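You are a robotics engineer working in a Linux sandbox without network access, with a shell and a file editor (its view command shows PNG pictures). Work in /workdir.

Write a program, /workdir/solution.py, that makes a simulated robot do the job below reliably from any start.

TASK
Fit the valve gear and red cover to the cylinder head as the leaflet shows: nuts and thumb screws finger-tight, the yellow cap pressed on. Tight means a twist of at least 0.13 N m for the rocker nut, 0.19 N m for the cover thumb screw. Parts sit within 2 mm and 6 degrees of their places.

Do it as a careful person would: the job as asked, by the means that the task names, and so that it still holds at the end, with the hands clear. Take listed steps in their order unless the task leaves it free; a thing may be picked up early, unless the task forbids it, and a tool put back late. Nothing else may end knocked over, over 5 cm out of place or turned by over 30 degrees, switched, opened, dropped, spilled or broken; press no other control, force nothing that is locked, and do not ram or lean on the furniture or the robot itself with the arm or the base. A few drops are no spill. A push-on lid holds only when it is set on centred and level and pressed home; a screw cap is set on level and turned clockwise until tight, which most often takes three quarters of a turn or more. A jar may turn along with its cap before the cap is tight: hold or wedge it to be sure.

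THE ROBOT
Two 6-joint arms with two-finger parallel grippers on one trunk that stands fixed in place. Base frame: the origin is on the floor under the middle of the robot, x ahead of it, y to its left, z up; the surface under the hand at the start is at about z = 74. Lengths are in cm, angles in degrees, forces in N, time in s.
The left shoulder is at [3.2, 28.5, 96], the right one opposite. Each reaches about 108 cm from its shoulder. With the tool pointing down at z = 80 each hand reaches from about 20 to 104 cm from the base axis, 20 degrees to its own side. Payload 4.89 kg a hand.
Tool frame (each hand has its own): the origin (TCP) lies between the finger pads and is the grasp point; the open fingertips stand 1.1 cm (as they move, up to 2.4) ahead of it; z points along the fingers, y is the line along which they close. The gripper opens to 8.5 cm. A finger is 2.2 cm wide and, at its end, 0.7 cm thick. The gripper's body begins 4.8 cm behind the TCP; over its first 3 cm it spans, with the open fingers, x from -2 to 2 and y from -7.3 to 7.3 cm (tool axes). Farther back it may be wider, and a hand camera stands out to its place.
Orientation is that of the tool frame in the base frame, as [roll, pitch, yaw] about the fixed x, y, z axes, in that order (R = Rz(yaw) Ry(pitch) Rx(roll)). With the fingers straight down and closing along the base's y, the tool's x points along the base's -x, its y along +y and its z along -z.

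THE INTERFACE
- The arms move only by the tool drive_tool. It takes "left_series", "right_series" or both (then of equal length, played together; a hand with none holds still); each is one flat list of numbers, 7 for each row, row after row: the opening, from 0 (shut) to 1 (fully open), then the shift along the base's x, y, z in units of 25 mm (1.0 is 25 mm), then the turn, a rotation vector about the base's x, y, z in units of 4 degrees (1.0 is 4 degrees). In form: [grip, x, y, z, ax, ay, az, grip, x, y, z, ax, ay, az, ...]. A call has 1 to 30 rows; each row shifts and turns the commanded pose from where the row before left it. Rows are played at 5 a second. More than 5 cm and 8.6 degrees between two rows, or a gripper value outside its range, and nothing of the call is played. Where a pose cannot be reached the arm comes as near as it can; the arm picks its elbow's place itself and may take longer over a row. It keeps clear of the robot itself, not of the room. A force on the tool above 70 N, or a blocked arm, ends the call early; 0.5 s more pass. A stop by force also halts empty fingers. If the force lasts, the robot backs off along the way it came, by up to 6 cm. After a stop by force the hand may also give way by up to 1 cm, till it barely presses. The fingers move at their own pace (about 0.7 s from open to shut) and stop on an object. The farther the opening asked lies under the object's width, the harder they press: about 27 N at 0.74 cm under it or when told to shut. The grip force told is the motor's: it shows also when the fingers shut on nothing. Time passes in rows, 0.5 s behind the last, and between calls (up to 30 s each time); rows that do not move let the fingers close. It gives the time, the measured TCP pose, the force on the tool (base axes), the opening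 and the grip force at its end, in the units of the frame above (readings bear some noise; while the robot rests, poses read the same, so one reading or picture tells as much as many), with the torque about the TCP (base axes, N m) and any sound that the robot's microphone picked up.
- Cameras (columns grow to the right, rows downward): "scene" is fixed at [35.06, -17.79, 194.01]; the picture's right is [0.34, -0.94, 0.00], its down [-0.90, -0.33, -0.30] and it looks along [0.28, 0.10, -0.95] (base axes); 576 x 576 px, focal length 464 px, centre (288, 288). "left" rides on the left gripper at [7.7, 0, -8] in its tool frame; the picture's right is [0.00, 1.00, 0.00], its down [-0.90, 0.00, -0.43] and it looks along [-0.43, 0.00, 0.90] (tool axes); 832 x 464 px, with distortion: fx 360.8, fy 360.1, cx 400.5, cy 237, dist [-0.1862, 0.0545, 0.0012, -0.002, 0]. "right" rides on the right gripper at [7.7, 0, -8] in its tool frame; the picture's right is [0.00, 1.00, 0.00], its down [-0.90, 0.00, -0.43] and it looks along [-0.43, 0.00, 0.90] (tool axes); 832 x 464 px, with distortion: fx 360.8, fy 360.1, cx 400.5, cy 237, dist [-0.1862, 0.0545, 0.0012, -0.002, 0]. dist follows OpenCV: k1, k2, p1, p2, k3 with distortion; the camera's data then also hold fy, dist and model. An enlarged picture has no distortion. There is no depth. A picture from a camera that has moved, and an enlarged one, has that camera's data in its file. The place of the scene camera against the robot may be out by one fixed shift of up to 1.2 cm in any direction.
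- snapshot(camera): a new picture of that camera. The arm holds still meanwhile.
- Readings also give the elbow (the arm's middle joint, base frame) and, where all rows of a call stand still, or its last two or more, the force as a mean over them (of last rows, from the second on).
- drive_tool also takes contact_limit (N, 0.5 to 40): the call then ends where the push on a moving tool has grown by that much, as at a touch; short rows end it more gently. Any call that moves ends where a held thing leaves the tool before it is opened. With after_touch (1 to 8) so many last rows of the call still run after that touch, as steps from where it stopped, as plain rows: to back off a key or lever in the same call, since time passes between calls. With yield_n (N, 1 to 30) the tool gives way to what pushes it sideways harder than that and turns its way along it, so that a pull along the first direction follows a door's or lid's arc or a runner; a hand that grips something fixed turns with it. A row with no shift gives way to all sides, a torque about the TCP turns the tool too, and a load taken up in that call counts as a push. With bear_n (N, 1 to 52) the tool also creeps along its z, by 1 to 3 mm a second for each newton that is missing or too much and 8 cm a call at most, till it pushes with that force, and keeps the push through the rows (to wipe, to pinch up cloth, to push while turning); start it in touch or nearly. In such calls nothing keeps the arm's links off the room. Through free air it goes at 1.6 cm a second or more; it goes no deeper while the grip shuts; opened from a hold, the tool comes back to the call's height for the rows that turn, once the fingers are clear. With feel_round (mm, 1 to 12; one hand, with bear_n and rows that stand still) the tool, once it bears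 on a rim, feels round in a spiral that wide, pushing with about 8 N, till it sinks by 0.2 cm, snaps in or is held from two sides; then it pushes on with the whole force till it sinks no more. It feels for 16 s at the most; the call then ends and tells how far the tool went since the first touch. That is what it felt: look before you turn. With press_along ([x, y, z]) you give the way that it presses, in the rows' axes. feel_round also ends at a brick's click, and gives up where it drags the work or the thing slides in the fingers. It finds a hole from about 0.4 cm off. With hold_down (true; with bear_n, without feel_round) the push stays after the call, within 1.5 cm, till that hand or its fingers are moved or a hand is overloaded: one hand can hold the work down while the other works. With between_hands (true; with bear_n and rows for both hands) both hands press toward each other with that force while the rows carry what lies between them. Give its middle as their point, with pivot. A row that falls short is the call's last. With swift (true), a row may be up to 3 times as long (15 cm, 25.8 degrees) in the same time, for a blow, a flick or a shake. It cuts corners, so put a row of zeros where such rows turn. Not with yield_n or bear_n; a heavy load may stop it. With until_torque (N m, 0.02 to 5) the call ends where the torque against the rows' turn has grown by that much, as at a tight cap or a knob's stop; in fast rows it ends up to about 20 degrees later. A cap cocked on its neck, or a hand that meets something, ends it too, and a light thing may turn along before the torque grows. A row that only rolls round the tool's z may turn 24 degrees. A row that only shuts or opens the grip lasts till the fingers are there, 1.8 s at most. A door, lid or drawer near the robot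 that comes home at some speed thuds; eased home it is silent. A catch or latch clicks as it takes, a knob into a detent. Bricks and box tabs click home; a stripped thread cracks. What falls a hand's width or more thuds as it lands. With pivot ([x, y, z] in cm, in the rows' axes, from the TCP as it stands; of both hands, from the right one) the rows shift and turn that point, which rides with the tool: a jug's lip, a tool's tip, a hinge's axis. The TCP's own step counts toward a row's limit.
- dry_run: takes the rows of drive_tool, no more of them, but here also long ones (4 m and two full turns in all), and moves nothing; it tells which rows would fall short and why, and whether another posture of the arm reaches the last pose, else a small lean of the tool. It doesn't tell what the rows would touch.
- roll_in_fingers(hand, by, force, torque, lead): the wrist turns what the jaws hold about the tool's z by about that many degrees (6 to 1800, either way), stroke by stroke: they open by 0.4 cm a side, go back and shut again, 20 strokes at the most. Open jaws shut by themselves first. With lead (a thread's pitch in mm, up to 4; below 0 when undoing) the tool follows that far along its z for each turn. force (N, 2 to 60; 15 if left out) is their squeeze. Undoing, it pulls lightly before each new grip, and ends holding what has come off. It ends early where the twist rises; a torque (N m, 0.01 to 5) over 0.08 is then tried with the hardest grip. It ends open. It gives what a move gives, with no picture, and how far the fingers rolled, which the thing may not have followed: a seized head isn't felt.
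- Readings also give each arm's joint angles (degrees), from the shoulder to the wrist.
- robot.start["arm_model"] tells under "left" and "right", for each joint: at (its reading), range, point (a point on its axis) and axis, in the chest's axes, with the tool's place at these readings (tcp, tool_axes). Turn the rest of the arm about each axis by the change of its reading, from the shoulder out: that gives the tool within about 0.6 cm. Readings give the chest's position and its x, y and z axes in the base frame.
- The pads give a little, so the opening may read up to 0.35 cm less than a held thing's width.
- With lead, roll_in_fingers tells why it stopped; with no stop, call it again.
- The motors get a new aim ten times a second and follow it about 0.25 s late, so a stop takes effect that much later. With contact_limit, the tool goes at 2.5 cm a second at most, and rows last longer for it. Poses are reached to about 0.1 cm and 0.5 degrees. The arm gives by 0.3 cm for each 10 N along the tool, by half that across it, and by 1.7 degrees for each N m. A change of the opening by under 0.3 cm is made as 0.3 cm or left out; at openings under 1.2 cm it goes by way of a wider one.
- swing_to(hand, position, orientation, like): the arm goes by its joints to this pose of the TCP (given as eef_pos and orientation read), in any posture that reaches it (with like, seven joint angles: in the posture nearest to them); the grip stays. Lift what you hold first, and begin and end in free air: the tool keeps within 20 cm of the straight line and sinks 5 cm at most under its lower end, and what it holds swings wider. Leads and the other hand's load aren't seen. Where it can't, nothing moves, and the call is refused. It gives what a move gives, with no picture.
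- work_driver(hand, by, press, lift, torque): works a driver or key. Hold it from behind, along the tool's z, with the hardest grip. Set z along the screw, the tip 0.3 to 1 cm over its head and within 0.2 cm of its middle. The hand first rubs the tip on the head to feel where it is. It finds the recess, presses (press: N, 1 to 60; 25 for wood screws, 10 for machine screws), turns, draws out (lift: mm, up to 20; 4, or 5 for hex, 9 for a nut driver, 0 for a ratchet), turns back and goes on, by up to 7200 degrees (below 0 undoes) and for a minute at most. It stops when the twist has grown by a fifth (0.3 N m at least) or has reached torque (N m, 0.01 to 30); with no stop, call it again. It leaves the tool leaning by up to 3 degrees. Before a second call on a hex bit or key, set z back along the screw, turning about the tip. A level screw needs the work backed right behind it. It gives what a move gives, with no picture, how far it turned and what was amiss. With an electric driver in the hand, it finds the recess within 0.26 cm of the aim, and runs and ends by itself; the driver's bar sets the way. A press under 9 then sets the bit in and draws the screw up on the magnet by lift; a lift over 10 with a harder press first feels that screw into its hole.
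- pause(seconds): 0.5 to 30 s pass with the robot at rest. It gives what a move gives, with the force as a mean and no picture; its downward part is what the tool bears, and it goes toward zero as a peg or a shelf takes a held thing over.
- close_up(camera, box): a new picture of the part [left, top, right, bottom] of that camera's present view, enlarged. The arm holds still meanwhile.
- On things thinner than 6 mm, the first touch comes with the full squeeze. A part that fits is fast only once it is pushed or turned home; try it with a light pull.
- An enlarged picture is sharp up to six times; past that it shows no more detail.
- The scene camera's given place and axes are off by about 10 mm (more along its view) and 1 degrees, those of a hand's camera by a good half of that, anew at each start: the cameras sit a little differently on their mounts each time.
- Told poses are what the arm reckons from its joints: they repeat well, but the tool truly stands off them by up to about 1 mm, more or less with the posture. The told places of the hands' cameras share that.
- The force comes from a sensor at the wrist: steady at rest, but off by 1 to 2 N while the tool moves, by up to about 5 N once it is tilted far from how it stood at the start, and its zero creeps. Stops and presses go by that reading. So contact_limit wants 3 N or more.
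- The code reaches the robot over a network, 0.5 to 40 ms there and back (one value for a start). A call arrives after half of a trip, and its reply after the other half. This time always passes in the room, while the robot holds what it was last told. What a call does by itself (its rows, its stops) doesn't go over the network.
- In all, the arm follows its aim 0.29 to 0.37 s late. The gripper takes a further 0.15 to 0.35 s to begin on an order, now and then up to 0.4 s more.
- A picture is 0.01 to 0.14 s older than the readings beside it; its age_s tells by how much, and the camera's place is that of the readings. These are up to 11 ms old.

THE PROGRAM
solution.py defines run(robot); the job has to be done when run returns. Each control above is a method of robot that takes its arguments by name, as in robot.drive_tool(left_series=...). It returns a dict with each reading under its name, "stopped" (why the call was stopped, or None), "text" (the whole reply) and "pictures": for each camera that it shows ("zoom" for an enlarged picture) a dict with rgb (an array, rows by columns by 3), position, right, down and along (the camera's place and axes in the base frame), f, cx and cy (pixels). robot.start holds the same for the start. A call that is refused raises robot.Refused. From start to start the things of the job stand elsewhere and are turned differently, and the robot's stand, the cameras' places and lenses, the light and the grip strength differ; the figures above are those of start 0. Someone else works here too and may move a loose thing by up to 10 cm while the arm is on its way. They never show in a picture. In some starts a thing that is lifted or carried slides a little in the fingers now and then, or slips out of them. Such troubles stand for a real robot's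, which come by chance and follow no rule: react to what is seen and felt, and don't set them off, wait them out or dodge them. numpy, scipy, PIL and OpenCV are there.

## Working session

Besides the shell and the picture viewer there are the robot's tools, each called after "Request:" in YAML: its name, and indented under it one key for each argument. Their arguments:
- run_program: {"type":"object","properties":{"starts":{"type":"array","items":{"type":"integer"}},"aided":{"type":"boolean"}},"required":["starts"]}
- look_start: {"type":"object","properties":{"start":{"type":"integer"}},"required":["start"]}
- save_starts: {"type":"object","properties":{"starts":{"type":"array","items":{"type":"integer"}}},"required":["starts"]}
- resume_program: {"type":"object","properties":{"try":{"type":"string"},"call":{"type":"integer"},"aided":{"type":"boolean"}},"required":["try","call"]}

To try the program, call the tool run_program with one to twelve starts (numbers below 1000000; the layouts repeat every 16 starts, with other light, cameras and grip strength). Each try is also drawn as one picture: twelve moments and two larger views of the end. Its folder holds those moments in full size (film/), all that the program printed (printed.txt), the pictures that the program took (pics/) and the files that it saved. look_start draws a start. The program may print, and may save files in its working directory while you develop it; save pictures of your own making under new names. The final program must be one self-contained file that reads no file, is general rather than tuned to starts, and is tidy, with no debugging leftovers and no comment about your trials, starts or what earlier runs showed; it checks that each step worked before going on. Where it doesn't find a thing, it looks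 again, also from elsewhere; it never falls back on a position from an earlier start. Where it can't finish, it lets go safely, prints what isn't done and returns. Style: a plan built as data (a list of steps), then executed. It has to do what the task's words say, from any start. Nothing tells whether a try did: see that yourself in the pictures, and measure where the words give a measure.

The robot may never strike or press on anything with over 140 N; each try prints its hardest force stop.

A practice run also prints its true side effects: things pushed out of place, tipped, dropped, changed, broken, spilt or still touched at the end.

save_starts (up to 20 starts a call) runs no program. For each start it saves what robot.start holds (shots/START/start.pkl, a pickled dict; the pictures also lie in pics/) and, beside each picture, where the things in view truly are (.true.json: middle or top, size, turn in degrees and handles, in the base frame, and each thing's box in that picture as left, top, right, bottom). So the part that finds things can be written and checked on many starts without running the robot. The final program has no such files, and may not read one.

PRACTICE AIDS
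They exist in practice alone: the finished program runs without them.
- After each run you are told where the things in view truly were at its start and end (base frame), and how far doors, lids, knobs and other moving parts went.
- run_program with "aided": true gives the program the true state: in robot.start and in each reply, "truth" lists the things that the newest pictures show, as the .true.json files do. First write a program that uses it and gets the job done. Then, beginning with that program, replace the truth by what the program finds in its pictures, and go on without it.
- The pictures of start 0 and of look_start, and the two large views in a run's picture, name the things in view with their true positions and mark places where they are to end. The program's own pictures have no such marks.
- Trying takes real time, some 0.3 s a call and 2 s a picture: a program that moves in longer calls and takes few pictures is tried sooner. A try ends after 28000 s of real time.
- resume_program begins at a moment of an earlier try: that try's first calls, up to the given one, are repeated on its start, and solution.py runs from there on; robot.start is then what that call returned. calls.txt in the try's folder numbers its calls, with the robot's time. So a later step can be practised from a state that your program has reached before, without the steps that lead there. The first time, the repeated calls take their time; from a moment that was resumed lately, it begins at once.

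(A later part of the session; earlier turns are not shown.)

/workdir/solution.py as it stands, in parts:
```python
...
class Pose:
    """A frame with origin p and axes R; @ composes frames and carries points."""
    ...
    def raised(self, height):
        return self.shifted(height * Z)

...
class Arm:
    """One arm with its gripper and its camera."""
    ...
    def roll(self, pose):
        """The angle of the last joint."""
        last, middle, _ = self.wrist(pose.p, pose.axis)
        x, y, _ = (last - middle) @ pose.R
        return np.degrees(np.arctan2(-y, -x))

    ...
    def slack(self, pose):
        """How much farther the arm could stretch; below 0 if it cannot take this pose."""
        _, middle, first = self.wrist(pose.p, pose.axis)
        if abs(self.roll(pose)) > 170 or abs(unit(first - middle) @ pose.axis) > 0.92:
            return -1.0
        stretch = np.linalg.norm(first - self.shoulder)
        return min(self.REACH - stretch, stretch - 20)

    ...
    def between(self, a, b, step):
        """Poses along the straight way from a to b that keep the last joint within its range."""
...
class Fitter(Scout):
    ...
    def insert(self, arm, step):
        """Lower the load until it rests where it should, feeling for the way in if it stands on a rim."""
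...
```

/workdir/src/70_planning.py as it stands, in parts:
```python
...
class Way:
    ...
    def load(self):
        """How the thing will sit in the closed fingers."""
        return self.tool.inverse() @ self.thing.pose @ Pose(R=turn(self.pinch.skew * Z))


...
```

```bash
cd /workdir && cat tr.sh && ls runs/028_start108 && sed -n '/==== step 3/,$p' runs/028_start108/trace.txt | cut -c1-260 | head -150
```

```text
#!/bin/bash
# tr.sh RUN STEP : compact trace of a step
sed -n "/==== step $2 /,/==== step $(($2+1)) /p" /workdir/runs/$1/trace.txt | grep -v "{'name'\|   truth\|view [0-9]* \(survey\|look_round\)" | sed -e 's/ M \[[^]]*\]//' -e "s/{'contact_limit': \([0-9]*\)}/cl\1/" -e 's/stopped in row \([0-9]*\).*force on the tool.*/TOUCH\1/' -e 's/ t [0-9.]*$//' -e 's/drive //' -e 's/  */ /g' -e 's/, /,/g' | cut -c1-170
calls.txt
film
film.png
fits.pkl
log.pkl
pics
printed.txt
solution.py
state_00.pkl
state_01.pkl
state_02.pkl
state_03.pkl
trace.txt
==== step 3 pushrod call 191
192 drive l 1 [0. 0. 0.]  -> [69.16, -0.58, 88.04] [-179.8, -0.5, -179.7] F [1.0, -0.3, 0.7] M [0.01, 0.18, -0.02] w 1.68  t 338.8
193 drive l 3 [0.  0.  2.2]  -> [69.2, -0.59, 90.27] [-179.8, -0.5, -179.7] F [0.6, -1.2, 0.4] M [0.16, 0.11, -0.02] w 1.68  t 340.0
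194 drive l 12 [17.6 39.1  0. ]  -> [86.75, 38.58, 90.28] [180.0, -0.5, -175.8] F [0.1, -0.4, 1.1] M [0.03, 0.05, 0.01] w 1.68  t 343.0
  view 58 sight_rod
    fit pushrod block [87.55 28.6  74.  ] yaw 4.2 axis [0. 0. 1.] moved [-0.02 -0.    0.  ] edges 0.88
196 drive l 14 [ 0.  -0.1 -5.5] {'contact_limit': 8} -> [86.78, 38.45, 84.8] [180.0, -0.5, -175.8] F [1.0, -0.2, 0.8] M [0.01, 0.15, 0.0] w 1.68  t 346.6
  view 59 sight_rod
    fit pushrod block [87.55 28.6  74.  ] yaw 4.2 axis [0. 0. 1.] moved [0. 0. 0.] edges 0.87
198 drive l 3 [0.  0.1 0. ]  -> [86.78, 38.45, 84.8] [180.0, -0.4, -175.8] F [0.9, -0.4, 0.7] M [0.03, 0.14, 0.0] w 1.68  t 348.0
199 drive l 3 [0.  0.1 0. ]  -> [86.74, 38.63, 84.8] [180.0, -0.4, -175.8] F [0.7, -0.6, 0.7] M [0.05, 0.12, 0.0] w 1.68  t 349.2
200 drive l 3 [ 0.  -0.1  0. ]  -> [86.78, 38.51, 84.8] [180.0, -0.5, -175.8] F [0.9, -1.3, 0.6] M [0.16, 0.15, -0.01] w 1.68  t 350.5
201 drive l 9 [ 0.   0.  -2.5] {'contact_limit': 5} -> [86.8, 38.51, 82.23] [180.0, -0.4, -175.8] F [0.9, -0.4, 0.5] M [0.03, 0.16, 0.0] w 1.68  t 352.9
202 drive l 1 [0. 0. 0.]  -> [86.8, 38.51, 82.25] [180.0, -0.4, -175.8] F [0.8, -0.4, 0.6] M [0.03, 0.15, 0.0] w 1.68  t 353.8
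  view 60 sight_rod
    fit pushrod block [87.58 28.6  74.  ] yaw 4.2 axis [0. 0. 1.] moved [ 0.03 -0.    0.  ] edges 0.83
204 drive l 1 [0. 0. 0.]  -> [86.8, 38.51, 82.24] [180.0, -0.4, -175.8] F [0.7, -0.6, 0.5] M [0.04, 0.13, 0.0] w 0.81  t 355.1
205 drive l 3 [0. 0. 4.]  -> [86.8, 38.52, 86.24] [180.0, -0.5, -175.8] F [0.3, -0.2, -0.4] M [-0.02, 0.06, 0.01] w 0.81  t 356.4
206 drive l 1 [0. 0. 2.]  -> [86.77, 38.5, 88.15] [180.0, -0.5, -175.8] F [1.1, -0.4, 0.2] M [0.04, 0.19, -0.01] w 0.81  t 357.2
207 drive l 3 [0.  0.  2.8]  -> [86.8, 38.51, 91.0] [180.0, -0.5, -175.8] F [0.4, -0.8, 0.5] M [0.09, 0.08, -0.01] w 0.81  t 358.5
208 drive l 15 [-17.6 -32.5   0. ]  -> [69.25, 5.98, 91.01] [180.0, -0.4, -179.9] F [1.0, -0.3, 0.3] M [0.03, 0.17, 0.01] w 0.81  t 362.2
209 drive l 5 [ 0.   0.1 -2. ] {'contact_limit': 10} -> [69.26, 6.09, 89.0] [180.0, -0.4, -179.9] F [0.7, -0.5, 0.9] M [0.06, 0.12, 0.0] w 0.81  t 364.0
  view 61 sight_load
    fit pushrod [70.57  6.12 81.49] yaw 0.1 axis [-0.21 -0.    0.98] moved [-0.04  0.03 -0.01] edges 0.30
    load [-0.01  0.01  1.44] shift [0.01 0.01 0.  ] turn [ -0.2 -12.6  -0. ]
  view 62 sight_work
    fit cylinder head [72.07 -2.94 79.75] yaw 0.2 axis [0. 0. 1.] moved [-0.01  0.    0.  ] edges 0.60
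212 drive l 5 [ 0.3 -1.8  0. ]  -> [69.58, 4.32, 89.0] [-179.9, -12.9, -179.9] F [0.4, 0.2, 0.0] M [-0.04, 0.08, 0.0] w 0.81  t 366.0
213 drive l 3 [ 0.  -0.1  0. ]  -> [69.56, 4.23, 89.0] [-179.9, -12.9, -179.9] F [0.3, -0.4, 0.1] M [0.03, 0.08, -0.01] w 0.81  t 367.3
  view 63 sight_work
    fit cylinder head [72.06 -2.93 79.75] yaw 0.2 axis [0. 0. 1.] moved [-0.02  0.01  0.  ] edges 0.61
215 drive l 30 [ 0.    0.   -5.91] {'contact_limit': 5} -> [69.57, 4.23, 87.31] [-179.9, -12.9, -179.9] F [0.6, -1.0, 0.3] M [0.11, 0.09, -0.03] w 0.81 stopped in row 12 (left hand): the force on the tool changed t 370.3
216 drive l 5 [0. 0. 0.] {'bear_n': 8, 'press_along': [0.0, 0.0, -1.0], 'feel_round': 3} -> [69.78, 4.29, 86.64] [-179.6, -12.7, -179.0] F [2.0, -0.3, 6.9] M [-0.03, 0.13, 0.01] w 0.76  the left tool went since the first touch: [0.15, 0.08, -0.62] t 387.7
217 drive l 6 [0.  0.  0.9]  -> [69.66, 4.31, 87.11] [-179.7, -12.8, -177.9] F [0.4, -0.7, -0.9] M [0.08, 0.09, -0.05] w 0.76  t 389.5
218 drive l 24 [ 0.   0.  -4.8] {'contact_limit': 5} -> [69.74, 4.31, 86.66] [-179.7, -12.6, -177.9] F [1.9, -0.7, 0.0] M [0.06, 0.04, -0.02] w 0.76 stopped in row 5 (left hand): the force on the tool changed  t 391.1
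219 drive l 7 [0.  0.  2.3]  -> [69.63, 4.3, 88.96] [-179.7, -12.8, -177.9] F [1.1, -0.3, -0.4] M [0.01, 0.18, -0.04] w 0.76  t 393.1
220 drive l 4 [0. 0. 4.]  -> [69.63, 4.3, 92.96] [-179.7, -12.8, -177.9] F [0.6, -0.8, -0.4] M [0.08, 0.12, -0.04] w 0.76  t 394.6
221 drive l 3 [-0.1  1.8  0. ]  -> [69.59, 6.14, 92.99] [-179.7, -12.8, 180.0] F [0.4, -0.3, -0.3] M [0.02, 0.1, -0.01] w 0.76  t 395.9
222 drive l 7 [-0.1 -0.1 -4. ] {'contact_limit': 10} -> [69.49, 6.03, 88.92] [-179.7, -12.8, 180.0] F [0.6, -0.7, 0.0] M [0.08, 0.12, -0.04] w 0.76  t 398.5
  view 64 sight_load
    fit pushrod [69.11  6.03 81.31] yaw 0.1 axis [0.01 0.   1.  ] moved [-0.05  0.01 -0.  ] edges 0.45
    load [-0.    0.01  1.45] shift [ 0.01 -0.    0.01] turn [-0.1  0.4 -0. ]
  view 65 sight_work
    fit cylinder head [72.06 -2.93 79.75] yaw 0.1 axis [0. 0. 1.] moved [-0.  0.  0.] edges 0.70
225 drive l 4 [ 0.1 -1.8  0. ]  -> [69.53, 4.26, 88.96] [-179.8, -12.3, 180.0] F [-0.4, -0.6, 0.0] M [0.03, -0.05, -0.05] w 0.76  t 400.3
  view 66 sight_work
    fit cylinder head [72.06 -2.94 79.75] yaw 0.1 axis [0. 0. 1.] moved [ 0.01 -0.01  0.  ] edges 0.59
227 drive l 30 [ 0.    0.   -5.91] {'contact_limit': 5} -> [69.7, 4.2, 86.67] [-179.8, -12.2, 180.0] F [1.3, -0.6, 0.2] M [0.04, 0.0, -0.02] w 0.76 stopped in row 15 (left hand): the force on the tool changed t 403.8
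228 drive l 5 [0. 0. 0.] {'bear_n': 8, 'press_along': [0.0, 0.0, -1.0], 'feel_round': 3} -> [69.74, 4.23, 86.11] [-179.5, -11.9, 178.8] F [5.6, -1.6, 7.6] M [-0.04, -0.03, 0.01] w 0.76  the left tool went since the first touch: [0.09, 0.03, -0.55] t 421.1
229 drive l 6 [0.  0.  0.9]  -> [69.59, 4.27, 86.62] [-179.9, -12.5, 179.9] F [0.2, -1.5, -1.0] M [0.2, 0.09, -0.06] w 0.76  t 422.9
230 drive l 23 [ 0.   0.  -4.4] {'contact_limit': 5} -> [69.65, 4.26, 86.19] [-179.9, -12.4, 179.9] F [1.0, -0.9, 0.5] M [0.07, 0.0, -0.02] w 0.76 stopped in row 5 (left hand): the force on the tool changed  t 424.5
231 drive l 8 [0.  0.  2.8]  -> [69.54, 4.27, 89.03] [-179.9, -12.5, 179.9] F [0.4, -0.4, -0.5] M [0.02, 0.08, -0.04] w 0.76  t 426.7
232 drive l 4 [0. 0. 4.]  -> [69.53, 4.27, 92.99] [-179.9, -12.5, 179.9] F [-0.1, -0.6, -0.7] M [0.06, 0.01, -0.04] w 0.76  t 428.2
233 drive l 3 [0.  1.8 0. ]  -> [69.59, 6.09, 93.03] [-179.9, -12.5, 179.9] F [0.0, -0.9, -0.1] M [0.11, 0.03, -0.04] w 0.76  t 429.5
234 drive l 7 [ 0.   0.  -4.1] {'contact_limit': 10} -> [69.57, 6.11, 88.89] [-179.9, -12.5, 179.9] F [-0.3, 0.0, 0.5] M [-0.02, -0.02, 0.02] w 0.76  t 432.1
  view 67 sight_load
    fit pushrod [67.5   6.08 81.52] yaw -0.0 axis [0.28 0.   0.96] moved [-0.08 -0.06  0.01] edges 0.84
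    load [ 0.01 -0.    1.46] shift [ 0.01 -0.01  0.01] turn [ 0.5 16.   0. ]
  view 68 sight_work
    fit cylinder head [72.07 -2.91 79.75] yaw 0.1 axis [0. 0. 1.] moved [0.01 0.02 0.  ] edges 0.66
237 drive l 5 [-0.4 -1.8  0.1]  -> [69.17, 4.31, 89.06] [179.9, 3.9, 179.9] F [0.4, -1.1, 0.3] M [0.15, 0.1, 0.02] w 0.76  t 434.1
  view 69 sight_work
    fit cylinder head [72.09 -2.95 79.75] yaw 0.2 axis [0. 0. 1.] moved [ 0.02 -0.03  0.  ] edges 0.59
239 drive l 3 [ 0.  -0.1 -0.1]  -> [69.17, 4.22, 88.95] [179.9, 3.9, 179.9] F [0.6, -0.9, 0.3] M [0.1, 0.14, 0.01] w 0.76  t 435.4
240 drive l 30 [ 0.  0. -6.] {'contact_limit': 5} -> [69.19, 4.22, 86.41] [179.9, 3.9, 179.9] F [0.7, -0.7, 1.5] M [0.13, 0.08, 0.0] w 0.76 stopped in row 15 (left hand): the force on the tool changed t 439.0
241 drive l 5 [0. 0. 0.] {'bear_n': 8, 'press_along': [0.0, 0.0, -1.0], 'feel_round': 3} -> [69.05, 4.29, 82.32] [-179.9, 3.9, 179.9] F [0.7, -1.1, 2.6] M [0.09, 0.1, 0.01] w 0.76 stopped in row 5 (left hand): it sank and bears again, or is the left tool went 
242 drive l 1 [0. 0. 0.] {'contact_limit': 5} -> [69.04, 4.29, 82.32] [-179.9, 3.9, 179.9] F [0.4, -0.8, 1.9] M [0.08, 0.07, 0.01] w 0.76  t 446.1
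243 drive l 16 [0.  0.  6.6]  -> [69.07, 4.28, 88.8] [-179.9, 3.9, 179.9] F [0.6, -0.7, 0.8] M [0.07, 0.1, 0.01] w 0.76  t 449.9
244 drive l 6 [0. 0. 6.]  -> [69.04, 4.28, 94.82] [-179.9, 3.9, 179.9] F [-0.3, -1.2, 0.1] M [0.14, -0.01, 0.01] w 0.76  t 451.8
245 drive l 29 [-16.3 -22.1   0. ]  -> [52.88, -17.83, 94.87] [179.8, -64.0, 29.9] F [-1.2, -2.2, 2.4] M [0.07, 0.33, 0.2] w 0.76  t 458.4
246 drive l 17 [ -0.1   0.  -14.7] {'contact_limit': 10} -> [52.73, -17.83, 80.15] [179.8, -64.0, 29.9] F [-1.3, -2.4, 2.6] M [0.06, 0.31, 0.23] w 0.76  t 465.3
  view 70 sight_load
    fit pushrod [ 58.63 -14.44  76.65] yaw -150.1 axis [-0.77 -0.44  0.46] moved [-0.01 -0.01 -0.02] edges 0.70
    load [0.   0.   1.45] shift [-0.    0.01 -0.  ] turn [ 0.1 -5.3 -0. ]
248 drive l 20 [ 0.  0. -4.] {'contact_limit': 5} -> [52.66, -17.9, 76.22] [179.7, -64.2, 29.9] F [-1.7, -3.0, 4.4] M [0.16, 0.22, 0.23] w 0.76  t 470.1
249 drive l 1 [0. 0. 0.]  -> [52.72, -17.88, 76.12] [179.7, -64.2, 29.9] F [-1.6, -2.5, 3.3] M [0.07, 0.34, 0.21] w 1.63  t 471.4
250 drive l 6 [0. 0. 5.]  -> [52.71, -17.85, 81.19] [179.7, -64.2, 29.9] F [-0.8, -2.4, 2.4] M [0.09, 0.3, 0.25] w 1.63  t 473.2
251 drive l 1 [0. 0. 0.]  -> [55.52, -19.38, 76.16] [131.7, -70.4, 76.0] F [57.6, -13.2, 16.4] M [2.12, 2.27, -0.66] w 1.73 stopped in row 1 (left hand): the force on the tool passed i stops so far: 1, the hardest at 339 N t 475.3
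252 drive l 6 [0. 0. 6.]  -> [60.08, -17.87, 77.61] [132.7, -70.1, 79.5] F [41.8, 9.9, 9.9] M [0.29, 1.61, -1.65] w 1.89 stopped in row 2 (left hand): the force on the tool passed i stops so far: 2, the hardest at 339 N t 476.2
253 drive l 1 [0. 0. 0.]  -> [60.6, -20.76, 81.4] [116.4, -64.5, 90.5] F [73.1, -56.5, 101.7] M [0.23, 7.94, 3.02] w 3.45 stopped in row 1 (left hand): the force on the tool passed i hardest press of base, trunk or arm so far: 550 N stops so far: 3, the hardes
254 drive l 6 [0. 0. 6.]  -> [66.52, -21.41, 82.38] [118.9, -62.9, 89.7] F [60.0, -26.0, -8.7] M [-1.0, -1.38, 1.77] w 2.76 stopped in row 1 (left hand): the arm was blocked (forearm o hardest press of base, trunk or arm so far: 550 N stops so far: 4, the hard
255 drive l 1 [0. 0. 0.]  -> [70.16, -21.49, 82.98] [116.8, -60.5, 92.9] F [61.4, -15.6, -16.3] M [-0.74, -1.98, 0.91] w 2.69 stopped in row 1 (left hand): the arm was blocked (forearm o hardest press of base, trunk or arm so far: 550 N stops so far: 5, the ha
256 drive l 6 [0. 0. 6.]  -> [73.38, -20.75, 83.15] [117.7, -60.1, 94.2] F [-3.7, -8.7, -17.3] M [1.13, -1.15, 0.65] w 2.48 stopped in row 3 (left hand): the arm was blocked (arm near  hardest press of base, trunk or arm so far: 550 N stops so far: 6, the hard
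257 drive l 1 [0. 0. 0.]  -> [75.36, -19.98, 83.39] [119.2, -59.3, 94.0] F [7.7, -5.5, -13.3] M [0.39, -1.15, 0.15] w 2.81 stopped in row 1 (left hand): the force on the tool passed i hardest press of base, trunk or arm so far: 550 N stops so far: 7, the harde
258 drive l 6 [0. 0. 6.]  -> [77.01, -18.89, 84.91] [116.0, -58.1, 98.4] F [33.6, 10.1, 7.0] M [1.01, 0.68, -1.3] w 2.97 stopped in row 3 (left hand): the force on the tool passed i hardest press of base, trunk or arm so far: 550 N stops so far: 8, the hardest
259 drive l 1 [0. 0. 0.]  -> [78.27, -18.44, 86.53] [114.6, -56.3, 98.7] F [75.4, -25.4, -13.9] M [-1.11, -2.32, 1.92] w 3.36 stopped in row 1 (left hand): the force on the tool passed i hardest press of base, trunk or arm so far: 550 N stops so far: 9, the ha
260 drive l 6 [0. 0. 6.]  -> [80.68, -13.15, 91.06] [103.4, -48.6, 112.6] F [95.4, -30.4, -3.2] M [-0.97, -3.32, 2.97] w 2.88 stopped in row 1 (left hand): the arm was blocked; the comma hardest press of base, trunk or arm so far: 550 N stops so far: 10, the h
261 drive l 1 [0. 0. 0.]  -> [85.31, -12.43, 98.26] [113.5, -47.4, 98.9] F [40.1, 11.6, 14.0] M [-0.07, 0.97, -1.65] w 7.57 stopped in row 1 (left hand): the arm was blocked (forearm o hardest press of base, trunk or arm so far: 550 N stops so far: 11, the har
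262 drive l 3 [0.  0.  0.5]  -> [86.08, -11.98, 95.35] [117.9, -46.1, 101.0] F [33.3, -15.8, -28.2] M [0.03, -3.21, 1.7] w 8.0 stopped in row 1 (left hand): the force on the tool passed i hardest press of base, trunk or arm so far: 550 N stops so far: 12, the 
263 drive l 1 [0. 0. 0.]  -> [82.7, -9.31, 89.12] [101.4, -48.6, 129.6] F [59.7, 6.4, -13.5] M [0.86, -2.32, 1.15] w 6.83 stopped in row 1 (left hand): the force on the tool passed i hardest press of base, trunk or arm so far: 550 N stops so far: 13, the harde
264 drive l 6 [0. 0. 6.]  -> [80.67, -11.55, 88.8] [97.1, -20.9, 131.0] F [12.5, -7.1, -14.2] M [0.58, -1.9, 1.14] w 8.23 stopped in row 1 (left hand): the arm was blocked (forearm o hardest press of base, trunk or arm so far: 550 N stops so far: 14, the harde
265 drive l 1 [0. 0. 0.]  -> [80.56, -11.42, 89.28] [96.7, -18.0, 131.3] F [9.3, -5.5, -5.7] M [0.26, -0.93, 0.85] w 8.35 stopped in row 1 (left hand): the arm was blocked (forearm o hardest press of base, trunk or arm so far: 550 N stops so far: 15, the harde
266 drive l 6 [0. 0. 6.]  -> [80.75, -11.54, 89.06] [97.0, -17.8, 131.2] F [-0.7, -4.2, 3.2] M [-0.13, 0.33, 0.25] w 8.51  hardest press of base, trunk or arm so far: 550 N stops so far: 15, the hardest at 348 N t 494.7
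267 drive l 1 [0. 0. 0.]  -> [80.74, -11.49, 89.21] [96.9, -17.5, 131.2] F [0.7, -5.1, -0.9] M [0.02, -0.1, 0.42] w 8.49  hardest press of base, trunk or arm so far: 550 N stops so far: 15, the hardest at 348 N t 495.5
268 drive l 6 [0. 0. 6.]  -> [80.63, -11.51, 89.28] [96.8, -17.1, 131.3] F [1.2, -5.1, -1.3] M [0.04, -0.16, 0.46] w 8.49  hardest press of base, trunk or arm so far: 550 N stops so far: 15, the hardest at 348 N t 496.5
269 drive l 1 [0. 0. 0.]  -> [80.77, -11.49, 89.08] [97.0, -17.9, 131.2] F [-0.1, -3.7, 2.9] M [-0.07, 0.28, 0.28] w 8.51  hardest press of base, trunk or arm so far: 550 N stops so far: 15, the hardest at 348 N t 497.3
270 drive l 6 [0. 0. 6.]  -> [80.75, -11.5, 89.07] [97.0, -17.8, 131.2] F [0.0, -4.0, 2.9] M [-0.09, 0.3, 0.33] w 8.51  hardest press of base, trunk or arm so far: 550 N stops so far: 15, the hardest at 348 N t 498.4
271 drive l 1 [0. 0. 0.]  -> [80.75, -11.48, 89.1] [97.0, -17.7, 131.3] F [0.0, -4.0, 3.1] M [-0.09, 0.29, 0.3] w 8.51  hardest press of base, trunk or arm so far: 550 N stops so far: 15, the hardest at 348 N t 499.2
272 drive l 6 [0. 0. 6.]  -> [80.75, -11.48, 89.1] [97.0, -17.7, 131.3] F [1.0, -4.0, 3.0] M [-0.08, 0.29, 0.39] w 8.51  hardest press of base, trunk or arm so far: 550 N stops so far: 15, the hardest at 348 N t 500.2
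273 drive l 1 [0. 0. 0.]  -> [80.78, -11.46, 89.13] [97.0, -17.8, 131.2] F [0.5, -4.3, -0.1] M [-0.01, -0.01, 0.37] w 8.51  hardest press of base, trunk or arm so far: 550 N stops so far: 15, the hardest at 348 N t 501.1
274 drive l 6 [0. 0. 6.]  -> [80.78, -11.47, 89.09] [97.0, -17.9, 131.2] F [0.6, -4.0, 3.8] M [-0.14, 0.4, 0.39] w 8.51  hardest press of base, trunk or arm so far: 550 N stops so far: 15, the hardest at 348 N t 502.1
275 drive l 1 [0. 0. 0.]  -> [80.74, -11.51, 89.14] [96.9, -17.4, 131.3] F [2.0, -4.1, 2.8] M [-0.07, 0.24, 0.44] w 8.51  hardest press of base, trunk or arm so far: 550 N stops so far: 15, the hardest at 348 N t 502.9
276 drive l 6 [0. 0. 6.]  -> [80.79, -11.49, 89.16] [97.0, -17.6, 131.2] F [0.5, -5.2, -0.7] M [0.02, -0.1, 0.44] w 8.51  hardest press of base, trunk or arm so far: 550 N stops so far: 15, the hardest at 348 N t 504.0
277 drive l 6 [0. 0. 6.]  -> [80.8, -11.47, 89.12] [97.0, -17.9, 131.2] F [-0.1, -3.9, 3.1] M [-0.1, 0.32, 0.31] w 8.51  hardest press of base, trunk or arm so far: 550 N stops so far: 15, the hardest at 348 N t 505.0
```

View /workdir/runs/028_start108/film.png

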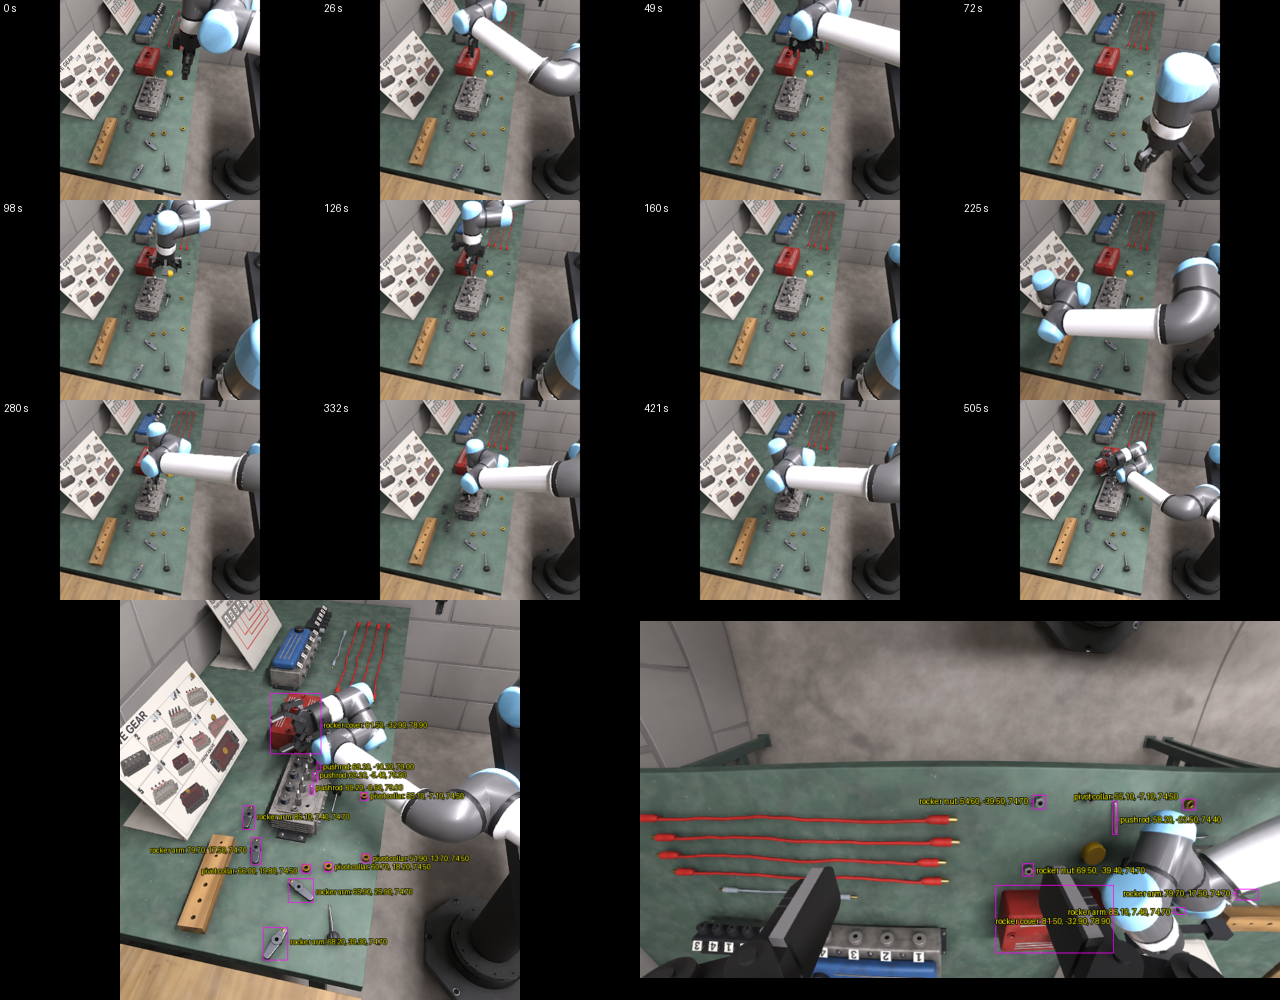

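```bash
cd /workdir && sed -n 243,256p runs/028_start108/calls.txt | cut -c1-900; cat runs/028_start108/printed.txt | tail -5 | cut -c1-300; python - <<'E'
import pickle
s=pickle.load(open('shots/0/start.pkl','rb'))
for k,v in s['arm_model']['left'].items(): print(k,v)
E
```

```text
243 449.9 s drive_tool
244 451.8 s drive_tool
245 458.4 s drive_tool
246 465.3 s drive_tool
247 465.3 s close_up
248 470.1 s drive_tool
249 471.4 s drive_tool
250 473.2 s drive_tool
251 475.3 s drive_tool
252 476.2 s drive_tool
253 477.0 s drive_tool
254 478.6 s drive_tool
255 479.1 s drive_tool
256 481.1 s drive_tool
Trying again: the left arm finds no clear way.
Trying again: the left arm finds no clear way.
Trying again: the left arm finds no clear way.
Trying again: the left arm finds no clear way.
Stopped: the pushrod took too many tries. Not fitted: pushrod, rocker, rocker, rocker, rocker, collar, collar, collar, collar, nut, nut, nut, nut, cover, thumb screw, thumb screw, cap.
at [11.47, 2.05, 0.0, 93.57, 95.54, 89.95, 11.57]
range [[-170.0, 170.0], [-95.0, 112.0], [0.0, 0.0], [2.0, 164.0], [-66.0, 273.0], [-170.0, 170.0], [-175.0, 175.0]]
point [[6.0, 42.0, 0.0], [3.26, 28.48, 0.0], [3.26, 28.48, 0.0], [7.35, 41.01, 42.47], [45.59, 33.25, 38.63], [43.06, 20.8, 38.63], [52.84, 18.81, 28.62]]
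axis [[0.0, 0.0, -1.0], [0.1989, 0.98, 0.0], [0.0, 0.0, 0.0], [0.1989, 0.98, 0.0], [-0.1989, -0.98, 0.0], [0.98, -0.1989, -0.0014], [0.0015, 0.0006, 1.0]]
slides [False, False, False, False, False, False, False]
tcp [52.82, 18.8, 14.41]
tool_axes [[-1.0, -0.0017, 0.0015], [-0.0017, 1.0, -0.0006], [-0.0015, -0.0006, -1.0]]
```

```bash
cd /workdir && ./tr.sh 028_start102 3 | head -80; grep -n "passed i" runs/028_start102/trace.txt | cut -c1-300
```

```text
==== step 3 pushrod call 200
201 l 1 [0. 0. 0.] -> [59.31,-5.58,88.01] [-179.8,-0.8,-179.8] F [0.6,0.0,-0.7] w 1.77 
202 l 3 [0. 0. 2.3] -> [59.3,-5.55,90.27] [-179.8,-0.8,-179.8] F [0.4,-0.1,-0.8] w 1.77 
203 l 11 [11.4 34.3 0. ] -> [70.73,28.72,90.34] [179.9,-0.1,-175.6] F [0.1,-0.3,-0.2] w 1.73 
 view 62 sight_rod
 fit pushrod block [71.49 18.68 74. ] yaw 4.5 axis [0. 0. 1.] moved [-0.02 0. 0. ] edges 0.91
205 l 14 [-0.1 -0.1 -5.6] cl8 -> [70.64,28.65,84.7] [179.9,-0.1,-175.7] F [0.7,-0.1,0.5] w 1.73 
 view 63 sight_rod
 fit pushrod block [71.51 18.7 74. ] yaw 4.5 axis [0. 0. 1.] moved [0.02 0.03 0. ] edges 0.90
207 l 9 [ 0. 0. -2.4] cl5 -> [70.66,28.66,82.29] [179.9,-0.1,-175.7] F [0.6,0.0,1.0] w 1.73 
208 l 1 [0. 0. 0.] -> [70.66,28.66,82.29] [179.9,-0.1,-175.7] F [0.5,-0.3,0.9] w 1.73 
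 view 64 sight_rod
 fit pushrod block [71.52 18.72 74. ] yaw 4.5 axis [0. 0. 1.] moved [0.01 0.02 0. ] edges 0.83
210 l 1 [0. 0. 0.] -> [70.66,28.66,82.29] [179.9,-0.1,-175.7] F [0.3,0.0,0.8] w 0.8 
211 l 3 [0. 0. 4.] -> [70.63,28.64,86.26] [179.9,-0.1,-175.7] F [0.3,0.0,-0.2] w 0.8 
212 l 1 [0. 0. 2.] -> [70.61,28.63,88.18] [179.9,-0.1,-175.7] F [0.2,0.4,-0.2] w 0.8 
213 l 3 [0. 0. 2.8] -> [70.61,28.61,91.0] [179.9,-0.1,-175.7] F [0.3,0.3,-0.5] w 0.8 
214 l 12 [-11.4 -27.6 0. ] -> [59.29,1.01,91.06] [179.9,0.0,-179.9] F [0.8,0.3,-0.6] w 0.8 
215 l 4 [ 0. 0. -2.] cl10 -> [59.24,1.01,89.04] [179.9,0.0,-179.9] F [0.8,0.4,0.7] w 0.8 
 view 65 sight_load
 fit pushrod [60.87 0.97 81.56] yaw -0.0 axis [-0.26 0. 0.97] moved [-0.04 -0.05 -0.01] edges 0.23
 load [-0.02 -0.01 1.5 ] shift [ 0.01 -0.01 0.01] turn [ 0.4 -15.1 0.1]
 view 66 sight_work
 fit cylinder head [62.11 -8.04 79.72] yaw 0.0 axis [0. 0. 1.] moved [ 0.04 -0.07 0. ] edges 0.59
218 l 5 [ 0.4 -1.9 -0.1] -> [59.63,-0.85,88.93] [179.3,-14.9,-179.9] F [0.3,0.1,-0.8] w 0.8 
 view 67 sight_work
 fit cylinder head [62.09 -8.03 79.72] yaw 0.1 axis [0. 0. 1.] moved [-0.02 0.01 0. ] edges 0.61
220 l 30 [ 0. 0. -5.91] cl5 -> [59.68,-0.87,87.29] [179.4,-14.9,-179.9] F [0.9,-0.8,0.2] w 0.8 TOUCH12
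221 l 5 [0. 0. 0.] {'bear_n': 8,'press_along': [0.0,0.0,-1.0],'feel_round': 3} -> [59.67,-0.95,87.04] [179.3,-14.7,-177.8] F [4.8,0.7,7.1] w 0.8 the left tool went since 
222 l 6 [0. 0. 0.9] -> [59.42,-1.03,87.58] [179.3,-15.3,-177.3] F [0.5,-0.1,-0.9] w 0.8 
223 l 27 [ 0. 0. -5.3] cl5 -> [59.48,-1.02,87.13] [179.3,-15.2,-177.3] F [1.4,0.0,0.5] w 0.8 TOUCH5
224 l 6 [0. 0. 1.8] -> [59.41,-0.99,88.91] [179.3,-15.3,-177.3] F [0.2,-0.5,-1.3] w 0.8 
225 l 4 [0. 0. 4.1] -> [59.42,-1.0,92.99] [179.3,-15.3,-177.3] F [0.4,0.1,-1.0] w 0.8 
226 l 3 [0.2 2. 0. ] -> [59.6,0.98,92.99] [179.7,-15.1,-179.9] F [0.1,-0.2,-1.3] w 0.8 
227 l 7 [ 0.1 0. -4. ] cl10 -> [59.68,0.96,89.03] [179.7,-15.1,-179.9] F [1.1,-0.4,-0.7] w 0.8 
 view 68 sight_load
 fit pushrod [57.57 1. 81.62] yaw 0.0 axis [ 0.28 -0.01 0.96] moved [-0.09 0.05 0.01] edges 0.77
 load [0. 0. 1.51] shift [0.02 0.01 0.01] turn [-0.4 16.1 -0. ]
 view 69 sight_work
 fit cylinder head [62.09 -8.03 79.72] yaw 0.2 axis [0. 0. 1.] moved [-0. -0. 0.] edges 0.70
230 l 5 [-0.4 -1.8 0. ] -> [59.31,-0.82,89.03] [-179.8,1.1,180.0] F [0.8,0.3,-0.1] w 0.8 
231 l 3 [-0.1 0. 0. ] -> [59.21,-0.79,89.02] [-179.8,1.1,180.0] F [0.8,0.1,0.5] w 0.8 
 view 70 sight_work
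 fit cylinder head [62.09 -8.02 79.72] yaw 0.1 axis [0. 0. 1.] moved [-0. 0.01 0. ] edges 0.60
233 l 30 [ 0. 0. -5.91] cl5 -> [59.28,-0.81,83.0] [-179.8,1.1,180.0] F [-0.1,0.3,0.5] w 0.8 
234 l 4 [ 0. 0. -0.79] cl5 -> [59.28,-0.81,83.0] [-179.8,1.1,180.0] F [0.6,0.0,0.2] w 0.8 TOUCH3
235 l 1 [0. 0. 0.] -> [59.27,-0.81,83.0] [-179.8,1.1,180.0] F [0.6,-0.1,0.1] w 1.73 
236 l 6 [0. 0. 5.] -> [59.26,-0.83,87.97] [-179.8,1.1,180.0] F [1.0,-0.2,-0.3] w 1.73 
 view 71 inspect
 fit pushrod [59.18 -0.84 75.32] yaw -29.9 axis [0. 0. 1.] moved [ 0. -0.01 0. ] edges 0.50
 inspected pushrod rolled 0 felt False
==== step 4 rocker call 237
```

```bash
cd /workdir/dev && export OMP_NUM_THREADS=1 OPENBLAS_NUM_THREADS=1 && ls && cat st.py && cat > ik.py <<'E'
import pickle,numpy as np,sys
from scipy.spatial.transform import Rotation as R
from scipy.optimize import least_squares
S=pickle.load(open('/workdir/shots/0/start.pkl','rb'))
def fk(side,q,pts=False):
    m=S['arm_model'][side]; P=np.array(m['point'],float); A=np.array(m['axis'],float)
    tcp=np.array(m['tcp'],float); ax=np.array(m['tool_axes'],float).T
    for k in range(7):
        if not A[k].any(): continue
        r=R.from_rotvec(A[k]/np.linalg.norm(A[k])*(q[k]-m['at'][k]),degrees=True).as_matrix(); c=P[k].copy()
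        P[k+1:]=(P[k+1:]-c)@r.T+c; A[k+1:]=A[k+1:]@r.T; tcp=r@(tcp-c)+c; ax=r@ax
    c=np.array([0,0,96.])
    return (tcp+c,ax,P+c) if pts else (tcp+c,ax)
def ik(side,p,Rm,q0):
    def f(q):
        t,a=fk(side,q); return np.r_[t-p,R.from_matrix(a@Rm.T).as_rotvec()*20,1e-4*(q-q0)]
    return least_squares(f,q0).x
E
python - <<'E'
from ik import *
np.set_printoptions(precision=1,suppress=True,linewidth=200)
q=np.array(S['arm_model']['left']['at'])
a=(np.array([69.04,4.28,94.82]),R.from_euler('xyz',[-179.9,3.9,179.9],degrees=True))
b=(np.array([52.88,-17.83,94.87]),R.from_euler('xyz',[179.8,-64,29.9],degrees=True))
sys.path.insert(0,'/workdir')
import solution as s
class Rb: start=S
arm=s.Arm(Rb,'left')
A=s.Pose(a[0],a[1].as_matrix());B=s.Pose(b[0],b[1].as_matrix())
for P in [A]+arm.between(A,B,3)[2::3]+[B,B.raised(-14.7),B.raised(-18.7),B.raised(-13.7)]:
    q=ik('left',P.p,P.R,q); print(P.p,q,'roll %.0f'%arm.roll(P),'slack %.1f'%arm.slack(P),fk('left',q,1)[2][3:].ravel())
E
```

```text
agree.py
base0.py
cases.py
cramp.py
crop.py
dbg.py
drop.py
e1.py
e2.py
e3.py
e4.py
e5.py
e6.py
e7.py
e8.py
e9.py
ed.py
ex.py
fit0.py
geo0.py
kin.py
mc.py
mem.py
mkscrew.py
mont.py
o1.py
o10.py
o11.py
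o12.py
o2.py
o3.py
o4.py
o5.py
o6.py
o7.py
o8.py
o9.py
off.py
p1.py
pk.py
q.py
redo.py
rx.py
sc.py
scramble.py
sheet.py
sl.py
slip.py
slips.py
st.py
sv.py
t1.py
t10.py
t11.py
t2.py
t3.py
t4.py
t5.py
t6.py
t7.py
t8.py
t9.py
tr.py
tr2.py
tw.py
v.py
# load a saved state offline
from v import *
import io
class _Dummy:
    def __setstate__(s,st): s.__dict__.update(st if isinstance(st,dict) else {})
def state(run,k,robot=None):
    class U(pickle.Unpickler):
        def persistent_load(s,i):
            if i=='robot': return robot
            if isinstance(i,int): return PLAN[i]
            if isinstance(i,tuple): return globals()[i[1]] if len(i)==3 else SH[i[0]].pinches[i[1]]
            return SH[i]
    return U(open(f'/workdir/runs/{run}/state_{k:02d}.pkl','rb')).load()[0]
[69.04  4.28 94.82] [ 20.81  34.02  -0.    75.19 112.89  91.29  20.67] roll 21 slack 16.5 [ 27.98  32.9  131.23  62.59  19.74 118.33  58.07   7.87 118.33  68.07   4.31 109.  ]
[67.24  1.82 94.83] [ 24.85  32.9   -0.    78.29 118.11  96.37   7.85] roll 8 slack 17.9 [ 26.65  31.66 131.68  59.82  16.3  117.5   54.48   4.77 117.5   65.04   1.11 108.84]
[65.45 -0.63 94.83] [ 29.22  32.45  -0.    80.72 122.92 102.45  -4.97] roll -5 slack 19.0 [ 25.56  30.26 131.86  57.02  12.66 116.44  50.81   1.57 116.43  61.9   -2.16 108.51]
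[63.65 -3.09 94.84] [ 33.83  32.75  -0.    82.38 127.09 109.42 -17.79] roll -18 slack 19.8 [ 24.71  28.62 131.74  54.19   8.85 115.1   47.12  -1.7  115.1   58.71  -5.47 107.95]
[61.86 -5.55 94.84] [ 38.54  33.85  -0.    83.16 130.4  117.08 -30.6 ] roll -31 slack 20.2 [ 24.08  26.7  131.3   51.4    4.94 113.49  43.48  -5.   113.49  55.54  -8.78 107.15]
[60.06 -8.   94.85] [ 43.16  35.7   -0.    83.01 132.61 125.09 -43.42] roll -43 slack 20.1 [ 23.61  24.52 130.51  48.69   1.   111.68  40.    -8.26 111.67  52.44 -12.05 106.14]
[ 58.27 -10.46  94.85] [ 47.53  38.17  -0.    81.94 133.47 133.08 -56.24] roll -56 slack 19.6 [ 23.22  22.15 129.41  46.12  -2.86 109.74  36.75 -11.44 109.74  49.49 -15.24 104.95]
[ 56.47 -12.92  94.86] [ 51.51  41.05  -0.    80.   132.76 140.71 -69.06] roll -69 slack 18.7 [ 22.82  19.72 128.05  43.72  -6.58 107.84  33.78 -14.48 107.84  46.73 -18.33 103.67]
[ 54.68 -15.37  94.86] [ 55.07  44.11  -0.    77.26 130.17 147.72 -81.87] roll -82 slack 17.5 [ 22.36  17.35 126.52  41.53 -10.1  106.11  31.11 -17.37 106.11  44.16 -21.3  102.37]
[ 52.88 -17.83  94.87] [ 58.21  47.17  -0.    73.79 125.25 153.92 -94.69] roll -95 slack 15.9 [ 21.82  15.14 124.9   39.53 -13.44 104.73  28.73 -20.13 104.73  41.78 -24.15 101.1 ]
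[ 52.88 -17.83  94.87] [ 58.21  47.17  -0.    73.79 125.25 153.92 -94.69] roll -95 slack 15.9 [ 21.82  15.14 124.9   39.53 -13.44 104.73  28.73 -20.13 104.73  41.78 -24.15 101.1 ]
[ 52.88 -17.83  80.17] [ 58.21  59.77  -0.    74.51 138.58 153.92 -94.69] roll -95 slack 16.3 [ 24.74  10.42 117.4   39.53 -13.44  90.03  28.73 -20.13  90.03  41.78 -24.15  86.4 ]
[ 52.88 -17.83  76.17] [ 58.21  63.78  -0.    73.37 141.46 153.92 -94.69] roll -95 slack 15.8 [ 25.49   9.22 114.78  39.53 -13.44  86.03  28.73 -20.13  86.03  41.78 -24.15  82.4 ]
[ 52.88 -17.83  81.17] [ 58.21  58.8   -0.    74.71 137.8  153.92 -94.69] roll -95 slack 16.3 [ 24.55  10.73 118.02  39.53 -13.44  91.03  28.73 -20.13  91.03  41.78 -24.15  87.4 ]
```

```bash
cd /workdir/dev && export OMP_NUM_THREADS=1 OPENBLAS_NUM_THREADS=1 && cat pk.py; python pk.py 028_start108:61 028_start108:64 028_start108:67 028_start102:65 028_start102:68 028_start109:67 028_start109:70 028_start100:60 028_start108:55 raw c3; grep -n "passed\|stopped in" ../runs/028_start102/trace.txt | grep -v "force on the tool changed" | cut -c1-330
```

```text
# pk.py RUN:idx[:Wcrop] ... sheet from several runs
from v import *
ims=[]
for a in sys.argv[1:]:
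    if ':' not in a: continue
    run,i=a.split(':')[:2]; run=full(run if '_' in run else '026_start'+run); v=run_views(run,idx=[int(i)])[0]
    im=show(v,[] if 'raw' in sys.argv else fits(run).get(v.index,{}).values(),mask='mask' in sys.argv,label=' ')
    h,w=im.shape[:2]
    if 'crop' in sys.argv: im=np.ascontiguousarray(im[:,(w-h)//2:(w+h)//2])
    cv2.putText(im,a+' '+v.tag,(5,22),0,.7,(0,255,255),2); ims.append(im)
sheet(ims,'/workdir/view/a.png',next((int(a[1:]) for a in sys.argv if a[0]=='c' and a[1:].isdigit()),3))
334:261 drive r 29 [ 0.   0.  -5.7] {'contact_limit': 5} -> [61.59, -15.17, 84.92] [179.7, -0.1, 180.0] F [-0.5, 0.3, 0.0] M [-0.04, -0.1, 0.01] w 2.39 stopped in row 27 (right hand): the force on the tool change t 513.5
403:312 drive r 29 [ 0.   0.  -5.7] {'contact_limit': 5} -> [61.62, -5.67, 84.89] [179.9, -0.4, -180.0] F [0.0, -0.3, 0.1] M [0.05, -0.03, 0.0] w 2.39 stopped in row 28 (right hand): the force on the tool change t 626.6
472:363 drive r 21 [ 0.   0.  -4.1] {'contact_limit': 5} -> [61.55, -15.25, 86.38] [-179.8, -0.1, 179.9] F [-0.5, -0.1, 0.7] M [0.0, -0.09, 0.01] w 1.92 stopped in row 19 (right hand): the force on the tool change t 739.8
501:383 drive r 21 [ 0.   0.  -4.1] {'contact_limit': 5} -> [61.59, -10.41, 86.45] [179.6, 0.1, -150.0] F [0.0, -0.3, 0.6] M [0.04, 0.0, 0.02] w 1.84 stopped in row 20 (right hand): the force on the tool change t 778.4
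533:406 drive r 21 [ 0.   0.  -4.1] {'contact_limit': 5} -> [61.62, -5.57, 86.33] [-180.0, 0.0, -150.4] F [-0.1, 0.0, -0.2] M [-0.02, -0.01, 0.02] w 1.84 stopped in row 20 (right hand): the force on the tool change t 814.4
600:455 drive r 13 [ 0.   0.  -2.4] {'contact_limit': 5} -> [61.63, -15.21, 88.06] [-179.7, -0.2, -149.9] F [0.1, -0.9, -0.5] M [0.12, 0.02, 0.0] w 1.67 stopped in row 11 (right hand): the force on the tool change t 914.8
673:510 drive r 13 [ 0.   0.  -2.4] {'contact_limit': 5} -> [61.57, -5.63, 88.23] [179.9, 0.2, -150.1] F [-0.8, -1.0, 0.9] M [0.12, -0.04, 0.03] w 1.67 stopped in row 12 (right hand): the force on the tool change t 1349.7
703:532 drive r 20 [ 0.  0. -4.] {'contact_limit': 5} -> [47.88, 13.86, 76.84] [-179.7, 16.0, -150.3] F [0.1, -0.2, 1.0] M [0.08, -0.01, 0.05] w 1.67 stopped in row 17 (right hand): the force on the tool change t 1551.8
772:584 drive r 14 [ 0.   0.  -2.8] {'contact_limit': 5} -> [62.1, -7.95, 89.83] [-179.9, -0.2, -134.8] F [0.4, -0.4, -5.5] M [0.11, 0.1, 0.03] w 3.29 stopped in row 12 (right hand): the force on the tool change t 1824.0
805:608 drive r 16 [ 0.    0.   -3.17] {'contact_limit': 5} -> [60.85, -17.9, 90.4] [-179.4, 39.7, -164.7] F [-4.2, -3.8, -1.9] M [0.14, 0.16, 0.13] w 2.64 stopped in row 13 (right hand): the force on the tool passed stops so far: 1, the hardest at 70 N t 1873.6
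900:683 drive r 17 [ 0.   0.  -3.3] {'contact_limit': 5} -> [61.97, -8.09, 91.05] [-180.0, 0.0, -165.1] F [0.4, -0.3, 0.6] M [0.05, 0.11, 0.02] w 4.56 stopped in row 17 (right hand): the force on the tool change stops so far: 1, the hardest at 70 N t 2359.5
904:687 drive r 25 [ 0.  0. -5.] {'contact_limit': 5} -> [61.98, -8.11, 92.82] [-180.0, 0.0, -165.1] F [0.0, -0.6, -0.4] M [0.07, -0.02, 0.02] w 0.0 stopped in row 19 (right hand): the force on the tool change stops so far: 1, the hardest at 70 N t 2368.8
```

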